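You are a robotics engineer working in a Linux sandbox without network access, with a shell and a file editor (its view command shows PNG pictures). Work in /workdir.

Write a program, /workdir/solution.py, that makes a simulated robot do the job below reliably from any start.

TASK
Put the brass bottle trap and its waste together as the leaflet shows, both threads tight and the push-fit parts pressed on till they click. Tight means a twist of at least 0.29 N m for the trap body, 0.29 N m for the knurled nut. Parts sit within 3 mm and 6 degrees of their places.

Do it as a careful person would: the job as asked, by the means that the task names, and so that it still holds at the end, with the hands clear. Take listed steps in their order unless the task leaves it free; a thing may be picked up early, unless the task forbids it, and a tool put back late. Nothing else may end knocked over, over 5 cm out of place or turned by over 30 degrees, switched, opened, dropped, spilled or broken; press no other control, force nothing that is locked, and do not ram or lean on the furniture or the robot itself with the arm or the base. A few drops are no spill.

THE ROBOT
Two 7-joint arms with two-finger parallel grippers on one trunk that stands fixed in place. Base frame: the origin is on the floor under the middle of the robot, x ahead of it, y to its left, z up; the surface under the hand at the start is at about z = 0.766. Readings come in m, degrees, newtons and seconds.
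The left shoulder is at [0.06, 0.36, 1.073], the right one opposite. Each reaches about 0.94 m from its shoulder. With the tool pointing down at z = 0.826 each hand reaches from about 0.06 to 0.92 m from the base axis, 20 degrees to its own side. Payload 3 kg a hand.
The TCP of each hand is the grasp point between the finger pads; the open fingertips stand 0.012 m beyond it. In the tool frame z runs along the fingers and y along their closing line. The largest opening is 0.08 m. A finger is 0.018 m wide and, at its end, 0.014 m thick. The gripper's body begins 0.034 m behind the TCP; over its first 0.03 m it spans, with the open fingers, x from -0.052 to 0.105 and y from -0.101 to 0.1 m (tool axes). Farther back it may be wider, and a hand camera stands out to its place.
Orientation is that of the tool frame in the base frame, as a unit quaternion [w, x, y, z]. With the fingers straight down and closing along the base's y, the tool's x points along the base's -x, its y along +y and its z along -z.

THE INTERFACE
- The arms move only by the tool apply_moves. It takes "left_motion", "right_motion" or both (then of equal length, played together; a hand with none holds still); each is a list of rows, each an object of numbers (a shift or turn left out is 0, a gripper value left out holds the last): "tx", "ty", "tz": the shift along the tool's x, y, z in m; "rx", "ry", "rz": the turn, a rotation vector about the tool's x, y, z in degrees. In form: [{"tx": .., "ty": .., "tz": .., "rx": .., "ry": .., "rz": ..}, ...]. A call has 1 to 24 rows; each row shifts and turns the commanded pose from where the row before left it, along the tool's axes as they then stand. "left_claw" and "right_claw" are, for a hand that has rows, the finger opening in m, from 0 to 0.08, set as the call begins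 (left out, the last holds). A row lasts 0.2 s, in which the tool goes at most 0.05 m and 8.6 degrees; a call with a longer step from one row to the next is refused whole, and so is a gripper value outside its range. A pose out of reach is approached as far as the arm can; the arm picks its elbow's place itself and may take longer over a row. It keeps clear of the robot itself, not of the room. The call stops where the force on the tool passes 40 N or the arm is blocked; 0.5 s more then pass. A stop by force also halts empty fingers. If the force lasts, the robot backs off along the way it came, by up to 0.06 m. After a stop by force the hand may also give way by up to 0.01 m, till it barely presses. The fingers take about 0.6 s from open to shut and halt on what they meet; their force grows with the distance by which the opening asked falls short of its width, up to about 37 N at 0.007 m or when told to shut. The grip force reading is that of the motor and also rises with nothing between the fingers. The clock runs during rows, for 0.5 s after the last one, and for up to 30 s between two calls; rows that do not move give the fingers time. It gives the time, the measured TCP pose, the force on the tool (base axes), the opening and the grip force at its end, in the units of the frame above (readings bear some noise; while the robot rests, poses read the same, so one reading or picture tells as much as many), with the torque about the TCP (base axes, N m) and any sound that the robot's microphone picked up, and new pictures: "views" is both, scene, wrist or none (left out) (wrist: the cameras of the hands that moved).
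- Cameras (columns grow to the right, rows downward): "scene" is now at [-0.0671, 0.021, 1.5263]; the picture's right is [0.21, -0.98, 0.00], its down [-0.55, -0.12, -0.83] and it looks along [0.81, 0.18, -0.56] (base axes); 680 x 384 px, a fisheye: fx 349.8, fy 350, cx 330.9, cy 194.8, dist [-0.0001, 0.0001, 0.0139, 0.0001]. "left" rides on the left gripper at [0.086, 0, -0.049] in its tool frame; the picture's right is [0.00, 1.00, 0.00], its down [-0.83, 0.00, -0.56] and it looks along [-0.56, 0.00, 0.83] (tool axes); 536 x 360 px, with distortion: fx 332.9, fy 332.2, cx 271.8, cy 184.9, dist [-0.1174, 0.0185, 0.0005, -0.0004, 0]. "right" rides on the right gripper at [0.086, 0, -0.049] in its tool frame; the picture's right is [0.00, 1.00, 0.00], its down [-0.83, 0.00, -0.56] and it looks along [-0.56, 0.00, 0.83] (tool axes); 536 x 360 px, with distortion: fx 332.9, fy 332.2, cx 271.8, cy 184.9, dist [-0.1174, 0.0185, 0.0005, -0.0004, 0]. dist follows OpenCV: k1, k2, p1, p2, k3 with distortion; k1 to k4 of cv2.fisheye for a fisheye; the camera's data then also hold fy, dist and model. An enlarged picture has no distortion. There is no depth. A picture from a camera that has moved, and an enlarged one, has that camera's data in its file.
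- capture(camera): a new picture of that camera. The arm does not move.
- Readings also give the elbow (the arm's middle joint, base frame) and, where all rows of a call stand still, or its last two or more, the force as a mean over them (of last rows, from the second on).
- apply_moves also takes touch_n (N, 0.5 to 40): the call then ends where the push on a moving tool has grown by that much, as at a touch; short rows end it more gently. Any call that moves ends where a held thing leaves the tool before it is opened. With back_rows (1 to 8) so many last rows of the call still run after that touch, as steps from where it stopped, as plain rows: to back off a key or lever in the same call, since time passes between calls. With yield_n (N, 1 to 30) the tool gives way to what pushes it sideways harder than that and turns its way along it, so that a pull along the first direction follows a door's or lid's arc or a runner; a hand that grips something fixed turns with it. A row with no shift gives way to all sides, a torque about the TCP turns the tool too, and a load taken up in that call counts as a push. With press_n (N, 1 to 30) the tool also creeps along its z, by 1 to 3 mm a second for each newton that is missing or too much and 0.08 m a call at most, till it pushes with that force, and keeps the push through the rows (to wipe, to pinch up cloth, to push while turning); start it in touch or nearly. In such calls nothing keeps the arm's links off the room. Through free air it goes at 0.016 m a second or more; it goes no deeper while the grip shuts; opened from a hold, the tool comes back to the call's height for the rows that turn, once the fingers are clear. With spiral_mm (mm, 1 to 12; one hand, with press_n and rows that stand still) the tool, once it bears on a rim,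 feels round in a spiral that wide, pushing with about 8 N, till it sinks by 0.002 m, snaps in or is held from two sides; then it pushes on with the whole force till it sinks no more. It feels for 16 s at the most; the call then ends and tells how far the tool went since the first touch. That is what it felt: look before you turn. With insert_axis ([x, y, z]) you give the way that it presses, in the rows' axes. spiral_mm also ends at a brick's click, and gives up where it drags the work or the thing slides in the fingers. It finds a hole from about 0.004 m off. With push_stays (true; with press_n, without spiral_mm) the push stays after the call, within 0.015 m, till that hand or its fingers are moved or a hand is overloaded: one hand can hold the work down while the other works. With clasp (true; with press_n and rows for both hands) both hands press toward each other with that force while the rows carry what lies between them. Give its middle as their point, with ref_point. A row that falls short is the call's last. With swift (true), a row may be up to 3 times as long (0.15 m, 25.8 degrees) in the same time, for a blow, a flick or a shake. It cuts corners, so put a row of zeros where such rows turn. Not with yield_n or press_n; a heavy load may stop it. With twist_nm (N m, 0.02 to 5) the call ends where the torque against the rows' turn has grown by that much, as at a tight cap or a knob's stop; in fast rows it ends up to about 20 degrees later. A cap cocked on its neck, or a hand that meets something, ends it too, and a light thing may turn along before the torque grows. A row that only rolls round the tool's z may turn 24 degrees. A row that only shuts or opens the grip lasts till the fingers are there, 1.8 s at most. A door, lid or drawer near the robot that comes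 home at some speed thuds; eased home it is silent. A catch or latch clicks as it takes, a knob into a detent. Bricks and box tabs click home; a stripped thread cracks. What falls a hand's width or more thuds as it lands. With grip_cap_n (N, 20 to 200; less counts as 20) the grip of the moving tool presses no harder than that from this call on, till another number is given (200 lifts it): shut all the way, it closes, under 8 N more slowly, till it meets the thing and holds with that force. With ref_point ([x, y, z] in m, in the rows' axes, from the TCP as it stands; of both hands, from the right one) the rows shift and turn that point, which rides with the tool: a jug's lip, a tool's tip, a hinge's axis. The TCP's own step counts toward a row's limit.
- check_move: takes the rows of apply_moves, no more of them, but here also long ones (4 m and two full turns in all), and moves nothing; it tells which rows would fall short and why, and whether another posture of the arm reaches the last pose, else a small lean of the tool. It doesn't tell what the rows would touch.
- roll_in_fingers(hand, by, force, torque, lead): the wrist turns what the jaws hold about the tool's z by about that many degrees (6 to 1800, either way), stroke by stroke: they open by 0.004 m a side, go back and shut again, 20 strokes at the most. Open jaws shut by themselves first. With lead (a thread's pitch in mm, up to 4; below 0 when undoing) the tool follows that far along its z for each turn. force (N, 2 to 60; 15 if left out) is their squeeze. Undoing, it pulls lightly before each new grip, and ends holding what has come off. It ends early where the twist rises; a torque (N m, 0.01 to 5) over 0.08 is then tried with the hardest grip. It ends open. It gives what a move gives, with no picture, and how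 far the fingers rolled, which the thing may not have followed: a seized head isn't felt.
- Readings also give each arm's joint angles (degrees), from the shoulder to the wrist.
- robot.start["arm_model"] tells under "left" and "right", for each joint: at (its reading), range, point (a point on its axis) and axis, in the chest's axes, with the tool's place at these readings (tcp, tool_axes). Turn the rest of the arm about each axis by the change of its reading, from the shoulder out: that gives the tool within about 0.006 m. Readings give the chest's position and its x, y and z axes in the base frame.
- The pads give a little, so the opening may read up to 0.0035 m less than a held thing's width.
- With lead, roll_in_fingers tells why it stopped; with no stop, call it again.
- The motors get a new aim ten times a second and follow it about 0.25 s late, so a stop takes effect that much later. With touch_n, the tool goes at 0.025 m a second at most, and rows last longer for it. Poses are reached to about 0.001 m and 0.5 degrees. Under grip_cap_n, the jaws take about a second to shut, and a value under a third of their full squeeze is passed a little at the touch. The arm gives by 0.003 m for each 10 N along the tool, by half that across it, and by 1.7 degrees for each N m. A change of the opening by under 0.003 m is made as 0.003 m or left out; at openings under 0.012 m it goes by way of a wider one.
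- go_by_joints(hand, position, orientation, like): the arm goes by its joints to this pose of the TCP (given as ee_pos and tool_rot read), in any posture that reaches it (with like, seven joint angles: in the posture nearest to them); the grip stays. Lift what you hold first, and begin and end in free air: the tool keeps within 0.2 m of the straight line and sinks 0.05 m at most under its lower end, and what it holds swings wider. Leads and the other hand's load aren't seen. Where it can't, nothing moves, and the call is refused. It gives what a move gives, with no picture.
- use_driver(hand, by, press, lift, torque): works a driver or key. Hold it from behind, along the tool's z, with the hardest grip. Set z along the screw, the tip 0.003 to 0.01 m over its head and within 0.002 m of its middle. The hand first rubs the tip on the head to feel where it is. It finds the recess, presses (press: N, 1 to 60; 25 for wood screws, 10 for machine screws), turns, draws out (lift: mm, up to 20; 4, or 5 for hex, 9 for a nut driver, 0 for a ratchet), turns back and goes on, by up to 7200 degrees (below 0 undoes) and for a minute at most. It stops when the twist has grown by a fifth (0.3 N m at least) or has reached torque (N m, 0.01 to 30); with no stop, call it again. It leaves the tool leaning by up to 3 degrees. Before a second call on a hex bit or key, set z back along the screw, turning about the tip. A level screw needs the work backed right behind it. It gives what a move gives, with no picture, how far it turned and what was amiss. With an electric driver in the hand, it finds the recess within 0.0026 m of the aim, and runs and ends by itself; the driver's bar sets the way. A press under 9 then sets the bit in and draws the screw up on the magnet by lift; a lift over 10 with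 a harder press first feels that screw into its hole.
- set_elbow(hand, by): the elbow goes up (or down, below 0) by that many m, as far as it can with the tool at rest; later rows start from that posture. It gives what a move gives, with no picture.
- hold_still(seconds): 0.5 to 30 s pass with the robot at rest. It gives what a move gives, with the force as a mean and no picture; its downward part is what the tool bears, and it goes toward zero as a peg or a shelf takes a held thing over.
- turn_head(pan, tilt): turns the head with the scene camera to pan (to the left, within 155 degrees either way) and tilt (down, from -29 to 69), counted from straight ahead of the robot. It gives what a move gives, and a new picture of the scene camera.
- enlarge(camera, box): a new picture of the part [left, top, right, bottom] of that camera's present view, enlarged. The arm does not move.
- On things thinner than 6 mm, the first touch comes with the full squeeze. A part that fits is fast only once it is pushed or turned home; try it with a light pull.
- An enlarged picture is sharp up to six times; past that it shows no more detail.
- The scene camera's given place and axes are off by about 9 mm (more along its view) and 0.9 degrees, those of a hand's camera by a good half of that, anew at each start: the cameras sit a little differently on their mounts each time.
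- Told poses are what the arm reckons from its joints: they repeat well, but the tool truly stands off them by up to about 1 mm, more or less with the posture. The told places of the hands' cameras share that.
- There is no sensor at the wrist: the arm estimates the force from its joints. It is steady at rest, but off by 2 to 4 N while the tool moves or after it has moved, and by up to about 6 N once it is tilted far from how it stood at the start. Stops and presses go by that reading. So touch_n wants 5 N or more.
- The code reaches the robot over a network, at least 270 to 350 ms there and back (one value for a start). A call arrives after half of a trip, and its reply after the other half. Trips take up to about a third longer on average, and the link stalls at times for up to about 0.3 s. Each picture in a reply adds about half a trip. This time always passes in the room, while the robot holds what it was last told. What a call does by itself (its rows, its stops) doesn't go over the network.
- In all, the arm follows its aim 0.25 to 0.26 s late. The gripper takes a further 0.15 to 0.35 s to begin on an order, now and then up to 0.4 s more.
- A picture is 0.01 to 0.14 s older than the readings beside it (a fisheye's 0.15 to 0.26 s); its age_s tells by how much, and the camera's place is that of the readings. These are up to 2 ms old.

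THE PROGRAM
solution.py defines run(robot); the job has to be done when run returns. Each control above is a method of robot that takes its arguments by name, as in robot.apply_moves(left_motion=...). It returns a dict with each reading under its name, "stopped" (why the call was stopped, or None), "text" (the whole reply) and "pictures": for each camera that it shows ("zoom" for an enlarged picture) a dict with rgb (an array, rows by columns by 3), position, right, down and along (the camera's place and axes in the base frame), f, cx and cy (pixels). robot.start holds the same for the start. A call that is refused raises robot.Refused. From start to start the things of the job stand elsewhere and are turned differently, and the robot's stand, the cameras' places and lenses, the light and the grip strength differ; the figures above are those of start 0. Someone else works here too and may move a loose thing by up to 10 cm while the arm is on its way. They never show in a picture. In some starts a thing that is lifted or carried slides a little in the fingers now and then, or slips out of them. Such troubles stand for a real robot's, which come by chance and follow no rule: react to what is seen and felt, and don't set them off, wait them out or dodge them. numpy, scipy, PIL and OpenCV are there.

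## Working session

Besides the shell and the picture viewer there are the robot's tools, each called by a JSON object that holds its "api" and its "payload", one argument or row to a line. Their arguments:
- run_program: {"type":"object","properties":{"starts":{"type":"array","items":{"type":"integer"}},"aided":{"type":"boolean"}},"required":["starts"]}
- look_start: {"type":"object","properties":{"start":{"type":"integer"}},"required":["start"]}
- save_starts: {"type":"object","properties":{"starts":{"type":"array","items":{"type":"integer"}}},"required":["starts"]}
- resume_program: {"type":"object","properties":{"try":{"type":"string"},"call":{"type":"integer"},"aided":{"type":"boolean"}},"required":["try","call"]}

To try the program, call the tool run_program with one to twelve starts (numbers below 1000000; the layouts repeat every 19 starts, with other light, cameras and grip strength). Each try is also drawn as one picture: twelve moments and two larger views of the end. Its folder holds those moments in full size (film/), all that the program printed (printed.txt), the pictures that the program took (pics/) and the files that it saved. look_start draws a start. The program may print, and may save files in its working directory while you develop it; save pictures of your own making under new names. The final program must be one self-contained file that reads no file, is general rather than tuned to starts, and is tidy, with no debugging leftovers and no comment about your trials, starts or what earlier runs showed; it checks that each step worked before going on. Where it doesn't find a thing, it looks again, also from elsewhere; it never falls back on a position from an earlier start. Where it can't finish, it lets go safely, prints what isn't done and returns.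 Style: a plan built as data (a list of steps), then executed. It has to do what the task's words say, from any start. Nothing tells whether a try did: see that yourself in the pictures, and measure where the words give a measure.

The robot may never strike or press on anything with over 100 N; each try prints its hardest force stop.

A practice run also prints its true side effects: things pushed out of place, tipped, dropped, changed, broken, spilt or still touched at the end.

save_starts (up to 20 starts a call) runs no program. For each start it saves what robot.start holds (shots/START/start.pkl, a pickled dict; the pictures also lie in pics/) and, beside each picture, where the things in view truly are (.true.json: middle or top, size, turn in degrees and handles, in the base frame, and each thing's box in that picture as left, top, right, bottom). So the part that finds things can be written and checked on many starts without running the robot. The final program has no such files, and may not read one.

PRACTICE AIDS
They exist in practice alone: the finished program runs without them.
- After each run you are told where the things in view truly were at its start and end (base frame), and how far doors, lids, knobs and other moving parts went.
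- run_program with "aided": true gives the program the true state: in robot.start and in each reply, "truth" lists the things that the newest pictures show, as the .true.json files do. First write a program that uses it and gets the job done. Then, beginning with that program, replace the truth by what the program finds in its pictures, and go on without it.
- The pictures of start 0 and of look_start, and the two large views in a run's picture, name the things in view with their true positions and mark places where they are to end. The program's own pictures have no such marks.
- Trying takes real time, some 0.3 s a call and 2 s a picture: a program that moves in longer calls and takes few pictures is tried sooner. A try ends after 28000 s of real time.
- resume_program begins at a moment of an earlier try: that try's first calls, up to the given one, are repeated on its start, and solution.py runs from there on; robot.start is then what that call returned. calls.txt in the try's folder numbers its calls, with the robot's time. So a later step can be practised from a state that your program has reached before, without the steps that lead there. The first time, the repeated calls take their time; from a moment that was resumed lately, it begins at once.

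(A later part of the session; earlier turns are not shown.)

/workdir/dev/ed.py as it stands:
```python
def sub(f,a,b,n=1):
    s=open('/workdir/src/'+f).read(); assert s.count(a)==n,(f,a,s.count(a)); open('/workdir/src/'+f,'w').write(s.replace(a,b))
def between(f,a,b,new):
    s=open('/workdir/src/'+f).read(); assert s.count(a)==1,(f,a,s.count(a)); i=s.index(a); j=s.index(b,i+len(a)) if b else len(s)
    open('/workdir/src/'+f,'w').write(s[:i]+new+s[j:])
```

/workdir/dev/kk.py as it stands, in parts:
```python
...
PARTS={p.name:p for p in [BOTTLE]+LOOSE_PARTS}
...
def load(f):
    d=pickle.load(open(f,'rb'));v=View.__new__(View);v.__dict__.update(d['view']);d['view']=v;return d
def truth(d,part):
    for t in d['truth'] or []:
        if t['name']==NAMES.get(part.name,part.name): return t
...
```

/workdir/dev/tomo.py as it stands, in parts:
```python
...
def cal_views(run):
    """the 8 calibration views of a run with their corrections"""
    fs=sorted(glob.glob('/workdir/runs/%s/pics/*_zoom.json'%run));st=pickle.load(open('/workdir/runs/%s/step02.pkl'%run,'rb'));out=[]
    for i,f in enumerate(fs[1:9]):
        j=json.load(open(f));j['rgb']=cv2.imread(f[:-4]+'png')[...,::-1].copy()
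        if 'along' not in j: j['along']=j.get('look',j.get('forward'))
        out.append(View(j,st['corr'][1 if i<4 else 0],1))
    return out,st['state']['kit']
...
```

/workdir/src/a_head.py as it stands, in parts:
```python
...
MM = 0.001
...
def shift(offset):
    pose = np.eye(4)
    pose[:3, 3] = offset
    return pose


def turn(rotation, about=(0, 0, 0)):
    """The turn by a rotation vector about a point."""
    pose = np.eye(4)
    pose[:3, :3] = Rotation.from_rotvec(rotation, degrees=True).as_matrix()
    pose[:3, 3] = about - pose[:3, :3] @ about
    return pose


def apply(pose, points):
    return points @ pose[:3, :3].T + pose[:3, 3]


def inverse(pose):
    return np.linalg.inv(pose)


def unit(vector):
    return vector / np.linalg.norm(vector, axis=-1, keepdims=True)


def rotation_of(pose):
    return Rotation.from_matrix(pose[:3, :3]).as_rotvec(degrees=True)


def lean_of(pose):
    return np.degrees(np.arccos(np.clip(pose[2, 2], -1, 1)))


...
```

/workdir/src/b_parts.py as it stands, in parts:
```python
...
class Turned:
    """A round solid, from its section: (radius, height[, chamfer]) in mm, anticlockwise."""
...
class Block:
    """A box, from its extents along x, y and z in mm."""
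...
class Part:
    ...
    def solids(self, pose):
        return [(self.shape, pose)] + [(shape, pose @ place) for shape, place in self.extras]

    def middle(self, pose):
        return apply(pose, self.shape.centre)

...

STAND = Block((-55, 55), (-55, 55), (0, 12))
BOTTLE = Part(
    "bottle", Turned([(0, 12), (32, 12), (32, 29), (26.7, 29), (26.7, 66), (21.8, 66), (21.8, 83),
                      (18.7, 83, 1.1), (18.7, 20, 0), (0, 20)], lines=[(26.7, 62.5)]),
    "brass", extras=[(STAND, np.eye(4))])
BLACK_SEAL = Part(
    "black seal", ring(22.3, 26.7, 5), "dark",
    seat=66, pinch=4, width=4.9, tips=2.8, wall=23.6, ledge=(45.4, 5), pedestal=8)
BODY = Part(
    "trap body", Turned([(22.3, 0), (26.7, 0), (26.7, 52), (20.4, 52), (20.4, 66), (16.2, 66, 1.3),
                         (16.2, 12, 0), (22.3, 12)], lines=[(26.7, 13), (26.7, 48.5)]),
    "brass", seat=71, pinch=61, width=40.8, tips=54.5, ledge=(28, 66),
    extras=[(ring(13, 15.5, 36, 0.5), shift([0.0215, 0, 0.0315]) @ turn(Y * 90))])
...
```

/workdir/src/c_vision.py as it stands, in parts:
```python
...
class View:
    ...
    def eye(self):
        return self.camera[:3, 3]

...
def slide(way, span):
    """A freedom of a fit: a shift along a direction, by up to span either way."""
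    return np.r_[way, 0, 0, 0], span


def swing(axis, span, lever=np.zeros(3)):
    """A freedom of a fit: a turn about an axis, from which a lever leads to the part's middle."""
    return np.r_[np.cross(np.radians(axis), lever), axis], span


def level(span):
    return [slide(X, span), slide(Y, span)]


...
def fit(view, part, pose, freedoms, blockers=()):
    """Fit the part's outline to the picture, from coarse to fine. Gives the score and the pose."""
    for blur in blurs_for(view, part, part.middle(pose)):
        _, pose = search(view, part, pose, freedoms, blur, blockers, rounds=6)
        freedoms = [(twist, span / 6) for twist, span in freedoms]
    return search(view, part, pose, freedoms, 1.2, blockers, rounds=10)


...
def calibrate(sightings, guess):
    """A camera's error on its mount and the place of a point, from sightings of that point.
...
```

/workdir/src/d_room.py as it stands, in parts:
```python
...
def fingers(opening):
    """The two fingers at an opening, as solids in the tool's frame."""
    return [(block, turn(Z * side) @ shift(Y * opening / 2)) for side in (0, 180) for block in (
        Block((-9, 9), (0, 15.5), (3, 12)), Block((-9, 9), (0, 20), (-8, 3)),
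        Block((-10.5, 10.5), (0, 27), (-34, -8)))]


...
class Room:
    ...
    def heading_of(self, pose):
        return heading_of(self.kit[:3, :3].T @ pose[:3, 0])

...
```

View /workdir/pics/s.png

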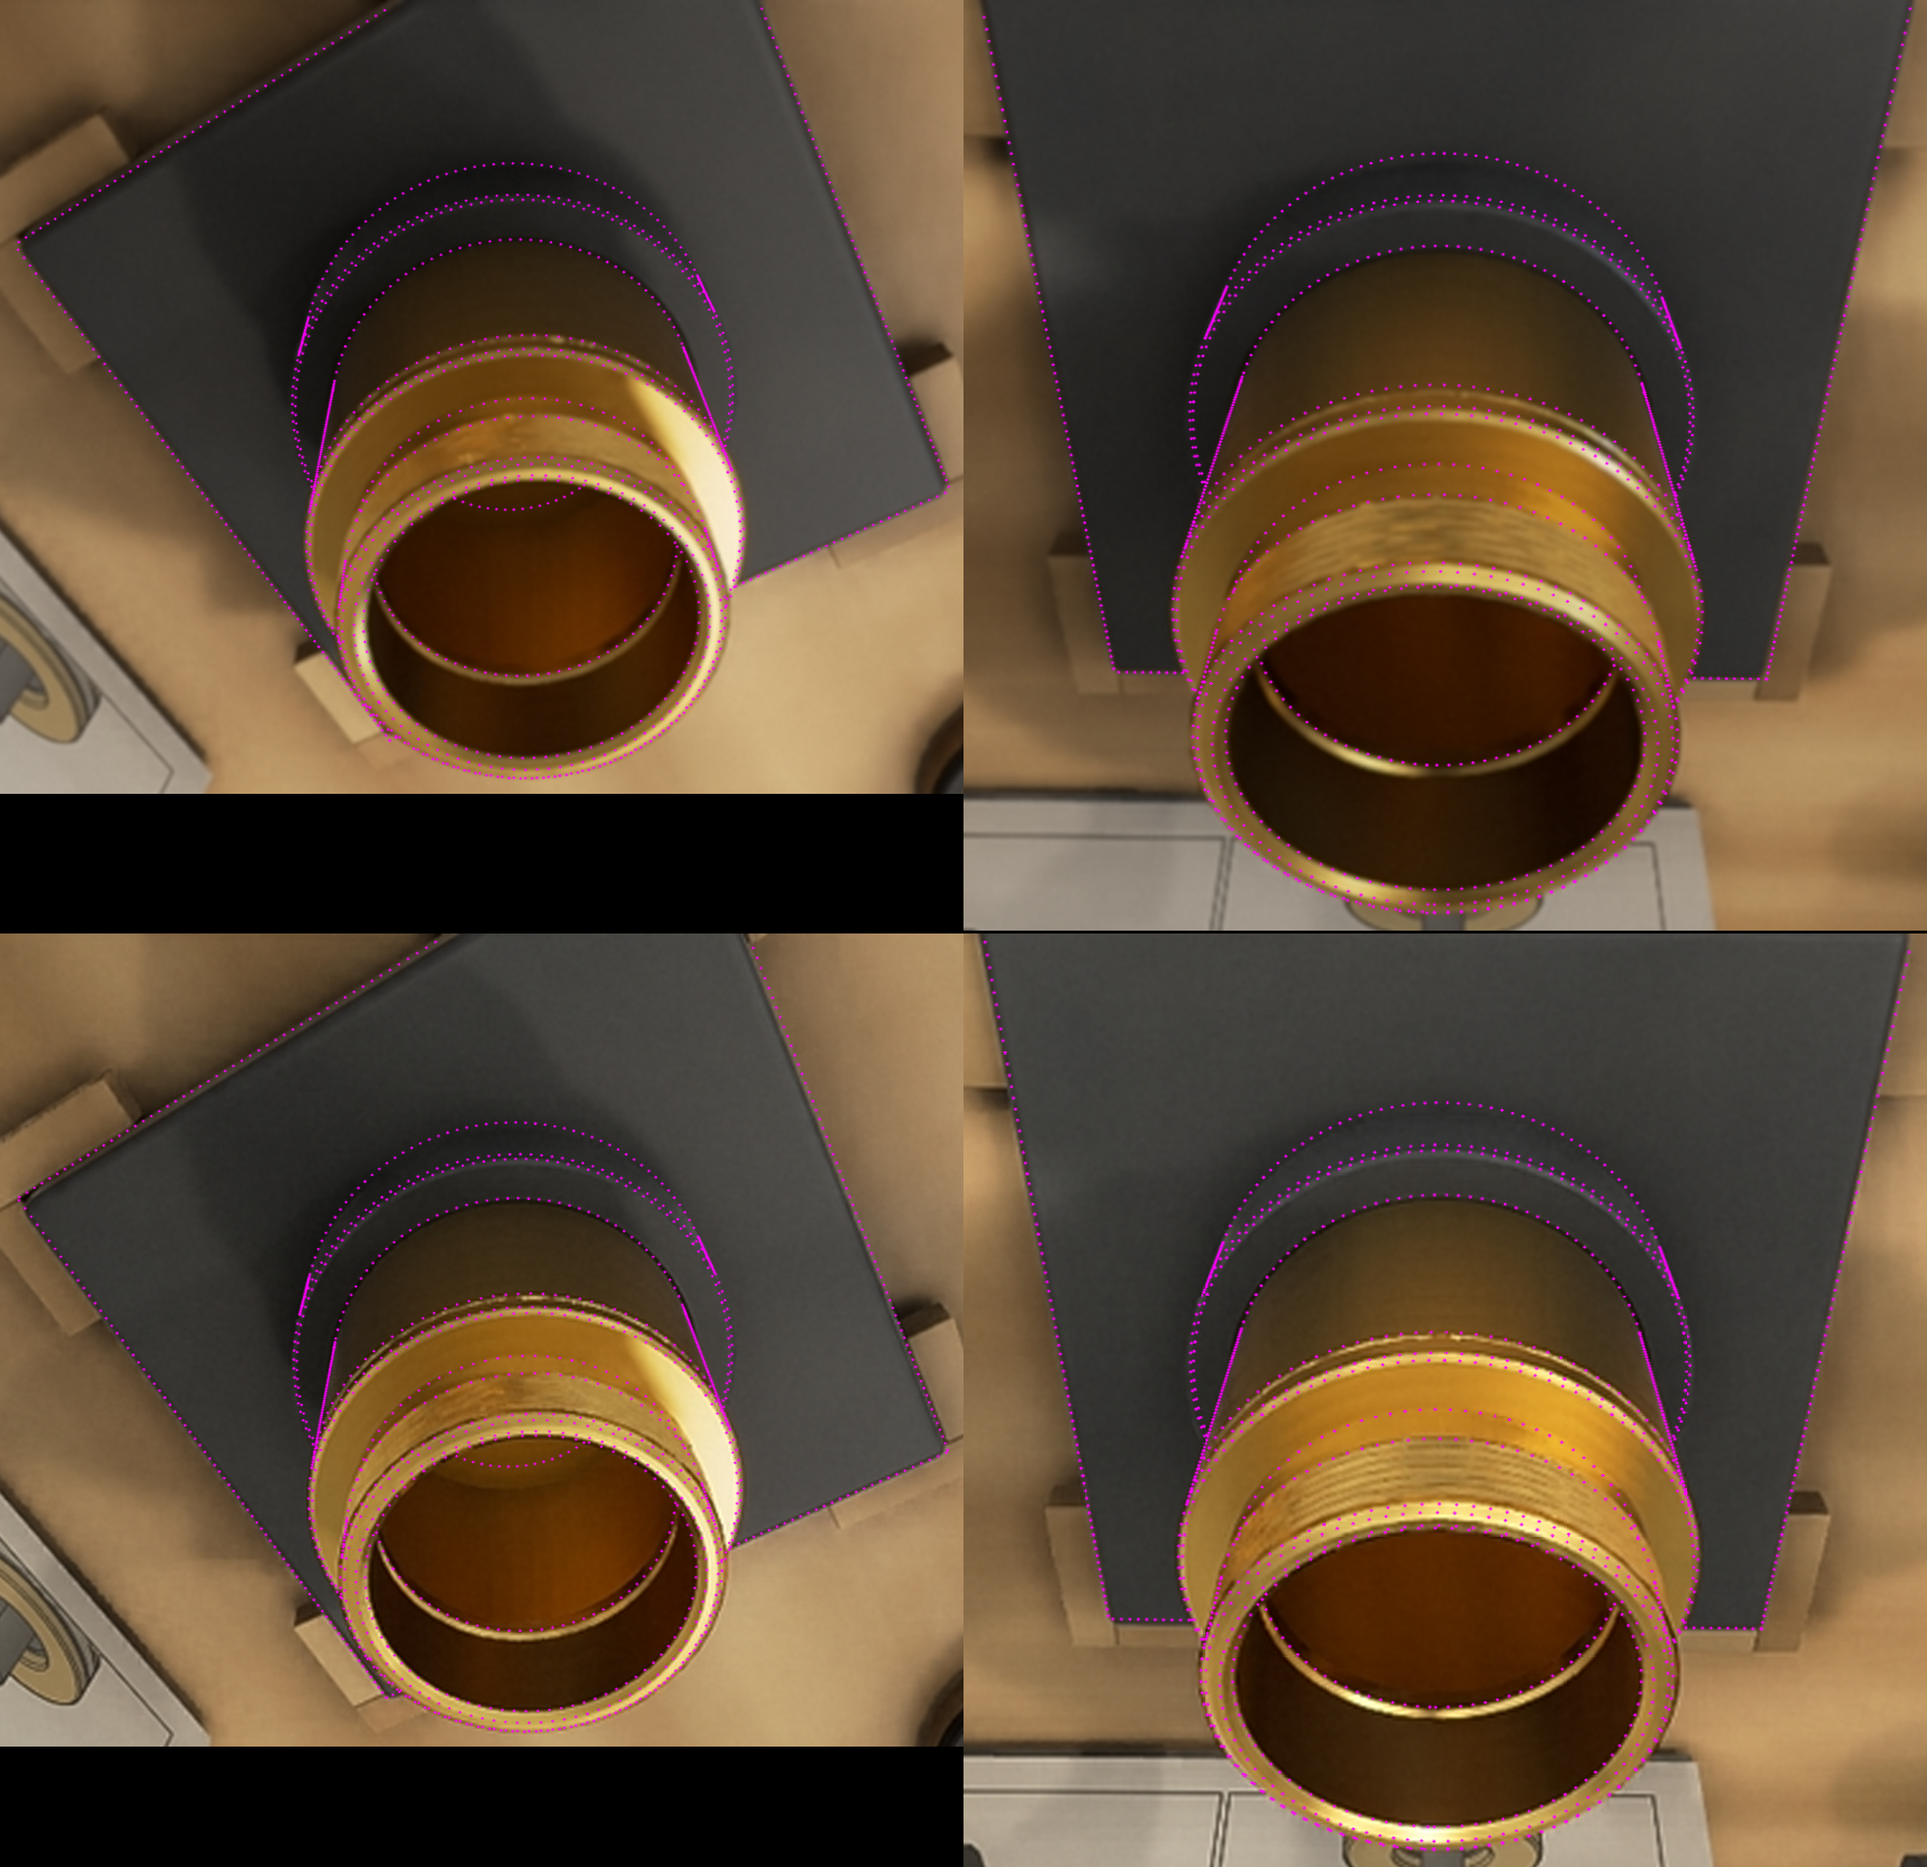

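```bash
cd /workdir/dev; cat ed.py; python3 - <<'E'
from ed import *
sub('b_parts','STAND = Block((-55, 55), (-55, 55), (0, 12))','STAND = Block((-55, 55), (-55, 55), (0, 9.8))')
between('b_parts','    "bottle", Turned([(0, 12)','    "brass", extras=[(STAND','''    "bottle", Turned([(0, 9.8), (32.6, 9.8, 0), (32.6, 26.5), (26.7, 26.5), (26.7, 66.2), (21, 66.2),
                      (21, 72.5), (21.7, 72.5, 0), (21.7, 83), (18.8, 83, 1), (18.8, 26, 0), (0, 26)],
                     lines=[(26.7, 61.8), (18.8, 65.4)]),
''')
E
grep -n "^BOTTLE" -A6 ../src/b_parts.py
cat > recal.py <<'E'
from tomo import *
def recal(run):
    vs,kit0=cal_views(run);out={}
    for side,views in (('right',vs[:4]),('left',vs[4:])):
        C=np.eye(4);kit=kit0.copy();C=inverse(views[0].told)@views[0].camera
        for span in (.004,.004):
            S_=[];mid=BOTTLE.middle(kit)
            for v in views:
                v.camera=v.told@C;_,T=fit(v,BOTTLE,kit,level(span)+[slide(unit(mid-v.eye),.7*span),swing(Z,2)]);S_.append((v.told,apply(inverse(v.camera),BOTTLE.middle(T))))
            C,pt,miss=calibrate(S_,mid);C=shift(v.told[:3,:3].T@Z*-(pt-mid)[2])@C;kit[:2,3]=pt[:2]
        out[side]=C
    return out,kit
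if __name__=='__main__':
  for s in (0,9,1,2):
    run='017_start%d'%s;C,kit=recal(run);print(run,kit[:3,3]*1e3,C['left'][:3,3]*1e3,rotation_of(C['left']))
    ds=[load(f) for f in sorted(glob.glob('/workdir/runs/%s/k*_examine.pkl'%run))[:4]]
    for pair in (ds[:2],ds[2:]):
      part=PARTS[pair[0]['part']]
      if pair is not ds[:2] and part is BLACK_SEAL and pair[0] is not ds[0]: continue
      t=truth(pair[0],part)
      for zoff in (-1,0,1):
        out=[]
        for d in pair:
            v=d['view'];v.camera=v.told@C['left']
            T=d['result'].copy();T[:3,:3]=turn(Z*heading_of(T[:3,0]))[:3,:3];T[2,3]=kit[2,3]+(part.pedestal+zoff)*MM
            bl=[(s_,d['state']['tool']@p) for s_,p in fingers(d['state']['width'])]
            sc,T=fit(v,part,T,level(.004),bl);out.append((round(sc,3),(T[:2,3]*1e3-np.array(t['centre'][:2])*1e3-[0,15.5*(part is BODY)])))
        print('  ',part.name,'zoff',zoff,out)
    for f in sorted(glob.glob('/workdir/runs/%s/k*_lineup.pkl'%run))[:2]:
        d=load(f);v=d['view'];v.camera=v.told@C['left'];part=PARTS[d['part']];tool=d['after']['tool'];bl=[(s_,tool@p) for s_,p in fingers(d['after']['width'])]
        T=tool@d['state']['load'][1];lever=part.middle(T)-tool[:3,3]
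        sc,T2=fit(v,part,T,level(.003)+[swing(tool[:3,a],3,lever) for a in (0,1)],bl);sc2,K=fit(v,BOTTLE,kit,level(.003),bl+part.solids(T2))
        print('   lineup',part.name,round(sc,2),round(sc2,2),'rel',(part.middle(T2)-K[:3,3])[:2]*1e3,'true',(np.array(truth(d,part)['centre'])-truth(d,BOTTLE)['centre'])[:2]*1e3,'K',K[:2,3]*1e3,'lean %.1f'%lean_of(T2))
E
python3 recal.py
```

```text
def sub(f,a,b,n=1):
    s=open('/workdir/src/'+f).read(); assert s.count(a)==n,(f,a,s.count(a)); open('/workdir/src/'+f,'w').write(s.replace(a,b))
def between(f,a,b,new):
    s=open('/workdir/src/'+f).read(); assert s.count(a)==1,(f,a,s.count(a)); i=s.index(a); j=s.index(b,i+len(a)) if b else len(s)
    open('/workdir/src/'+f,'w').write(s[:i]+new+s[j:])
142:BOTTLE = Part(
143-    "bottle", Turned([(0, 12), (32, 12), (32, 29), (26.7, 29), (26.7, 66), (21.8, 66), (21.8, 83),
144-                      (18.7, 83, 1.1), (18.7, 20, 0), (0, 20)], lines=[(26.7, 62.5)]),
145-    "brass", extras=[(STAND, np.eye(4))])
146-BLACK_SEAL = Part(
147-    "black seal", ring(22.3, 26.7, 5), "dark",
148-    seat=66, pinch=4, width=4.9, tips=2.8, wall=23.6, ledge=(45.4, 5), pedestal=8)
017_start0 [584.   125.87 774.9 ] [-0.89 -1.09 -3.24] [ 0.29 -0.15 -0.34]
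   black seal zoff -1 [(0.747, array([1.68, 0.84])), (0.641, array([3.57, 0.38]))]
   black seal zoff 0 [(0.764, array([1.1 , 0.99])), (0.712, array([2.4, 0.3]))]
   black seal zoff 1 [(0.776, array([0.29, 1.57])), (0.743, array([1.55, 0.75]))]
   lineup black seal 0.67 0.56 rel [2.39 1.54] true [1. 2.] K [583.9  125.99] lean 0.3
017_start9 [684.16  74.59 775.2 ] [-0.29  1.46 -8.93] [ 0.45  0.02 -0.91]
   black seal zoff -1 [(0.691, array([ 2.03, -0.37])), (0.646, array([ 3.35, -0.56]))]
   black seal zoff 0 [(0.718, array([ 1.49, -0.42])), (0.709, array([ 2.41, -0.3 ]))]
   black seal zoff 1 [(0.731, array([ 0.6 , -0.09])), (0.736, array([ 1.63, -0.1 ]))]
   trap body zoff -1 [(0.589, array([ 1.91, -1.06])), (0.566, array([ 1.69, -0.52]))]
   trap body zoff 0 [(0.609, array([ 1.65, -0.66])), (0.584, array([1.32, 0.1 ]))]
   trap body zoff 1 [(0.628, array([ 1.28, -0.25])), (0.591, array([1.04, 0.57]))]
   lineup black seal 0.7 0.59 rel [ 2.57 -0.37] true [1. 0.] K [683.92  74.76] lean 3.1
   lineup trap body 0.56 0.57 rel [ 1.94 -0.6 ] true [  3. -16.] K [683.7   74.24] lean 1.2
017_start1 [581.36  75.71 774.9 ] [  1.33   1.79 -16.65] [-0.4  -0.1  -0.74]
   black seal zoff -1 [(0.741, array([-0.27, -0.13])), (0.697, array([0.41, 0.24]))]
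   black seal zoff 0 [(0.756, array([-0.93,  0.12])), (0.726, array([-0.51,  0.44]))]
   black seal zoff 1 [(0.769, array([-1.6 ,  0.55])), (0.731, array([-1.51,  1.03]))]
   trap body zoff -1 [(0.609, array([0.13, 0.11])), (0.611, array([0.57, 0.37]))]
   trap body zoff 0 [(0.619, array([-0.24,  0.44])), (0.623, array([0.02, 0.7 ]))]
   trap body zoff 1 [(0.619, array([-1.02,  0.97])), (0.593, array([-0.63,  1.05]))]
   lineup black seal 0.69 0.57 rel [-0.52  0.67] true [-1.  1.] K [581.28  75.82] lean 0.8
   lineup trap body 0.62 0.57 rel [-1.14  1.5 ] true [  2. -15.] K [582.77  75.16] lean 0.8
017_start2 [583.65 125.44 774.  ] [-2.83  0.43 -2.18] [1.07 0.4  0.32]
   black seal zoff -1 [(0.701, array([1.62, 0.58])), (0.604, array([3.18, 0.58]))]
   black seal zoff 0 [(0.734, array([1.07, 0.62])), (0.666, array([2.09, 0.25]))]
   black seal zoff 1 [(0.754, array([0.28, 1.02])), (0.718, array([1.18, 0.41]))]Traceback (most recent call last):
  File "<stdin>", line 2, in <module>
  File "/workdir/dev/ed.py", line 2, in sub
    s=open('/workdir/src/'+f).read(); assert s.count(a)==n,(f,a,s.count(a)); open('/workdir/src/'+f,'w').write(s.replace(a,b))
      ~~~~^^^^^^^^^^^^^^^^^^^
FileNotFoundError: [Errno 2] No such file or directory: '/workdir/src/b_parts'
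```

```bash
cd /workdir; wc -l src/*.py; cat src/a_head.py src/b_parts.py
```

```text
   72 src/a_head.py
  184 src/b_parts.py
  254 src/c_vision.py
  239 src/d_room.py
  133 src/e_hand.py
  249 src/f_job.py
  253 src/g_fit.py
  102 src/h_screw.py
   93 src/i_plan.py
 1579 total
"""Put the brass bottle trap and its waste together as the leaflet shows.

The job is the list PLAN at the end of this file. Every part is found by fitting its
outline to the camera pictures, and every arm pose is checked for reach and clearance
before the arm goes there. Lengths are in m unless marked mm, angles are in degrees,
and a pose is a 4 x 4 matrix in the base frame.
"""
import itertools
from dataclasses import dataclass, replace

import cv2
import numpy as np
from scipy.optimize import least_squares
from scipy.spatial.transform import Rotation

MM = 0.001
X, Y, Z = np.eye(3)


class Trouble(Exception):
    """A step did not work; it may be tried again."""


# ---------------------------------------------------------------- poses

def shift(offset):
    pose = np.eye(4)
    pose[:3, 3] = offset
    return pose


def turn(rotation, about=(0, 0, 0)):
    """The turn by a rotation vector about a point."""
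    pose = np.eye(4)
    pose[:3, :3] = Rotation.from_rotvec(rotation, degrees=True).as_matrix()
    pose[:3, 3] = about - pose[:3, :3] @ about
    return pose


def apply(pose, points):
    return points @ pose[:3, :3].T + pose[:3, 3]


def inverse(pose):
    return np.linalg.inv(pose)


def unit(vector):
    return vector / np.linalg.norm(vector, axis=-1, keepdims=True)


def rotation_of(pose):
    return Rotation.from_matrix(pose[:3, :3]).as_rotvec(degrees=True)


def lean_of(pose):
    return np.degrees(np.arccos(np.clip(pose[2, 2], -1, 1)))


def heading_of(vector):
    return np.degrees(np.arctan2(vector[1], vector[0]))


def wrapped(angle):
    return (angle + 180) % 360 - 180


def tool_pose(position, yaw=0.0, tilt=0.0):
    """Fingers down and the camera behind them; a tilt swings the fingers forward."""
    return shift(position) @ turn(Z * yaw) @ turn(Y * (180 - tilt))


# ---------------------------------------------------------------- the parts

def circle(radius, step):
    """Directions to points that lie a step apart on a circle."""
    angle = np.arange(0, 2 * np.pi, step / radius)
    return np.c_[np.cos(angle), np.sin(angle), 0 * angle]


class Turned:
    """A round solid, from its section: (radius, height[, chamfer]) in mm, anticlockwise."""

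    def __init__(self, section, lines=()):
        corners = np.array([corner[:2] for corner in section], float)
        points = []
        for i, corner in enumerate(corners):
            back, on = corners[i - 1] - corner, corners[(i + 1) % len(corners)] - corner
            chamfer = section[i][2] if len(section[i]) > 2 else 0.5
            if chamfer and corner[0] and back[0] * on[1] < back[1] * on[0]:
                points += [corner + chamfer * unit(back), corner + chamfer * unit(on)]
            else:
                points.append(corner)
        points = np.array(points)
        self.section = points * MM
        self.circles = [c * MM for c in np.array([*points, *lines]) if c[0]]
        self.radius, self.height = self.section.max(axis=0)
        self.centre, self.reach = Z * self.height / 2, np.hypot(self.radius, self.height / 2)
        mask = np.zeros((1300, 400), np.uint8)
        cv2.fillPoly(mask, [np.round(points * 10 + [0, 100]).astype(np.int32)], 1)
        self.mask = cv2.erode(mask, np.ones((3, 3))).astype(bool)
        self.field = cv2.distanceTransform(1 - mask, cv2.DIST_L2, 5) * MM / 10

    @staticmethod
    def cells(points):
        """The nearest cells of the section's grid, and how far off that grid the points are."""
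        across, up = np.hypot(points[..., 0], points[..., 1]) * 1e4 + 0.5, points[..., 2] * 1e4 + 100.5
        columns, rows = np.minimum(across, 399), np.clip(up, 0, 1299)
        return (rows.astype(int), columns.astype(int)), (across - columns, up - rows)

    def holds(self, points):
        return self.mask[self.cells(points)[0]]

    def distance(self, points):
        cells, beyond = self.cells(points)
        return np.hypot(self.field[cells], np.hypot(*beyond) * MM / 10)

    def skin(self, step):
        """Points all over its surface."""
        circles = []
        for one, other in zip(self.section, np.roll(self.section, -1, axis=0)):
            count = int(np.linalg.norm(other - one) / step + 0.8)
            circles += [one + (other - one) * (i + 0.5) / count for i in range(count)]
        return np.vstack([circle(radius, step) * radius + Z * height
                          for radius, height in circles if radius])

    def edges(self, eye, step):
        """Points on the circles and on the flanks seen from eye, with their tangents."""
        points, tangents = [], []
        for radius, height in self.circles:
            ways = circle(radius, step)
            points.append(ways * radius + Z * height)
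            tangents.append(np.cross(Z, ways))
        for (radius, low), (other, high) in zip(self.section, np.roll(self.section, -1, axis=0)):
            if radius == other and high > low + step and np.hypot(*eye[:2]) > radius > 0:
                heights = np.arange(low + step / 2, high, step / 2)[:, None]
                for side in (1, -1):
                    angle = np.arctan2(eye[1], eye[0]) + side * np.arccos(radius / np.hypot(*eye[:2]))
                    points.append(radius * (np.cos(angle) * X + np.sin(angle) * Y) + heights * Z)
                    tangents.append(np.ones_like(heights) * Z)
        return np.vstack(points), np.vstack(tangents)


class Block:
    """A box, from its extents along x, y and z in mm."""

    def __init__(self, *extents):
        self.low, self.high = np.array(extents).T * MM
        self.centre, self.reach = (self.low + self.high) / 2, np.linalg.norm(self.high - self.low) / 2

    def holds(self, points):
        return ((points > self.low) & (points < self.high - MM / 5)).all(axis=-1)

    def distance(self, points):
        beyond = np.maximum(self.low - points, points - self.high)
        return np.linalg.norm(np.maximum(beyond, 0), axis=-1) + np.minimum(beyond.max(axis=-1), 0)

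    def skin(self, step):
        """Points all over its surface."""
        ticks = [np.linspace(a, b, int((b - a) / step) + 2) for a, b in zip(self.low, self.high)]
        points = np.array(list(itertools.product(*ticks)))
        return points[((points == self.low) | (points == self.high)).any(axis=1)]

    def edges(self, eye, step):
        """Points on the edges of its top face, with their tangents."""
        points, tangents = [], []
        for axis, way in enumerate((X, Y)):
            along = np.arange(0, self.high[axis] - self.low[axis], step)[:, None]
            points += [self.high - along * way, np.r_[self.low[:2], self.high[2]] + along * way]
            tangents += [np.ones_like(along) * way] * 2
        return np.vstack(points), np.vstack(tangents)


@dataclass(eq=False)
class Part:
    """A part of the kit. Its frame has the origin in its foot and z along its axis. Sizes in mm."""
    name: str
    shape: Turned
    colour: str
    seat: float = 0         # height of its foot over the board in the finished trap
    pinch: float = 0        # height at which the fingers take it
    width: float = 0        # its width there
    tips: float = 0         # height under which the fingertips may not reach
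    wall: float = 0         # for a soft ring, which is taken by its wall: the wall's radius
    ledge: tuple = (0, 0)   # to press it down: the fingers' opening and the height they bear on
    pedestal: float = 0     # height of the pedestal it is laid out on
    rests: tuple = ()       # leans at which it can come to rest other than upright
    reversible: bool = False
    extras: tuple = ()      # pieces that are not round about its axis, each a shape and a pose

    def solids(self, pose):
        return [(self.shape, pose)] + [(shape, pose @ place) for shape, place in self.extras]

    def middle(self, pose):
        return apply(pose, self.shape.centre)

    def resting(self, lean, heading):
        """Its pose when it lies on the plane z = 0 with its middle over the origin."""
        pose = turn(Z * heading) @ turn(Y * lean) @ shift(-self.shape.centre)
        return shift(-Z * self.lowest(pose)) @ pose

    def lowest(self, pose):
        return pose[2, 3] + (self.shape.section @ [-np.hypot(*pose[:2, 2]), pose[2, 2]]).min()

    def highest(self, pose):
        return pose[2, 3] + (self.shape.section @ [np.hypot(*pose[:2, 2]), pose[2, 2]]).max()


def ring(inner, outer, height, mouth=0.9):
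    return Turned([(inner, 0, mouth), (outer, 0), (outer, height), (inner, height)])


STAND = Block((-55, 55), (-55, 55), (0, 12))
BOTTLE = Part(
    "bottle", Turned([(0, 12), (32, 12), (32, 29), (26.7, 29), (26.7, 66), (21.8, 66), (21.8, 83),
                      (18.7, 83, 1.1), (18.7, 20, 0), (0, 20)], lines=[(26.7, 62.5)]),
    "brass", extras=[(STAND, np.eye(4))])
BLACK_SEAL = Part(
    "black seal", ring(22.3, 26.7, 5), "dark",
    seat=66, pinch=4, width=4.9, tips=2.8, wall=23.6, ledge=(45.4, 5), pedestal=8)
BODY = Part(
    "trap body", Turned([(22.3, 0), (26.7, 0), (26.7, 52), (20.4, 52), (20.4, 66), (16.2, 66, 1.3),
                         (16.2, 12, 0), (22.3, 12)], lines=[(26.7, 13), (26.7, 48.5)]),
    "brass", seat=71, pinch=61, width=40.8, tips=54.5, ledge=(28, 66),
    extras=[(ring(13, 15.5, 36, 0.5), shift([0.0215, 0, 0.0315]) @ turn(Y * 90))])
TUBE = Part(
    "inlet tube", Turned([(14.4, 0, 0), (15.7, 0), (15.7, 110), (14.4, 110, 0)]), "brass",
    seat=93, pinch=100, width=31.4, tips=70, ledge=(18, 110), rests=(90,), reversible=True)
WASHER = Part(
    "blue washer", ring(16.2, 19.7, 7, 0.8), "blue",
    seat=137, pinch=4, width=39.4, tips=0.8, ledge=(33.4, 7), pedestal=8)
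NUT = Part(
    "knurled nut", Turned([(20.9, 0), (24.7, 0), (24.7, 19), (16.3, 19, 0.9), (16.3, 16, 0),
                           (20.9, 16)]),
    "brass", seat=128, pinch=11, width=49.4, tips=3.5, ledge=(36, 19), rests=(90,))
WASTE = Part(
    "waste body", Turned([(16.2, 0), (19.3, 0), (19.3, 40), (28.7, 40), (28.7, 44), (19.6, 44),
                          (19.6, 50), (16.7, 50, 0.7), (16.7, 38), (9.7, 38), (9.7, 16, 0), (16.2, 16)],
                         lines=[(19.3, 16), (19.3, 18.5)]),
    "brass", seat=187, pinch=42, width=57.4, tips=28, ledge=(24, 50), rests=(77,))
WHITE_SEAL = Part(
    "white seal", ring(20.1, 28.7, 6), "white",
    seat=231, pinch=5, width=8.9, tips=2.8, wall=23.6, ledge=(42, 6), pedestal=8)
FLANGE = Part(
    "flange", Turned([(13.7, 0), (16.4, 0), (16.4, 12), (28.7, 12), (28.7, 18, 1), (13.7, 18, 1)]),
    "brass", seat=225, pinch=15, width=57.4, tips=6, ledge=(28, 18), rests=(44,))
CATCHER = Part(
    "hair catcher", Turned([(0, 0), (13.2, 0), (13.2, 14), (11.5, 14, 0), (11.5, 2), (6, 2), (6, 36),
                            (0, 36)]),
    "dark", seat=225, pinch=31, width=12, tips=21, ledge=(0, 36), rests=(108,))
DOME = Part(
    "dome", Turned([(6.4, 0), (10.2, 0), (10.2, 10), (26.9, 10), (26.9, 14.5), (0, 17), (0, 10),
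                    (6.4, 10)]),
    "brass", seat=251, pinch=12, width=53.8, tips=3, ledge=(0, 17), rests=(31,))
```

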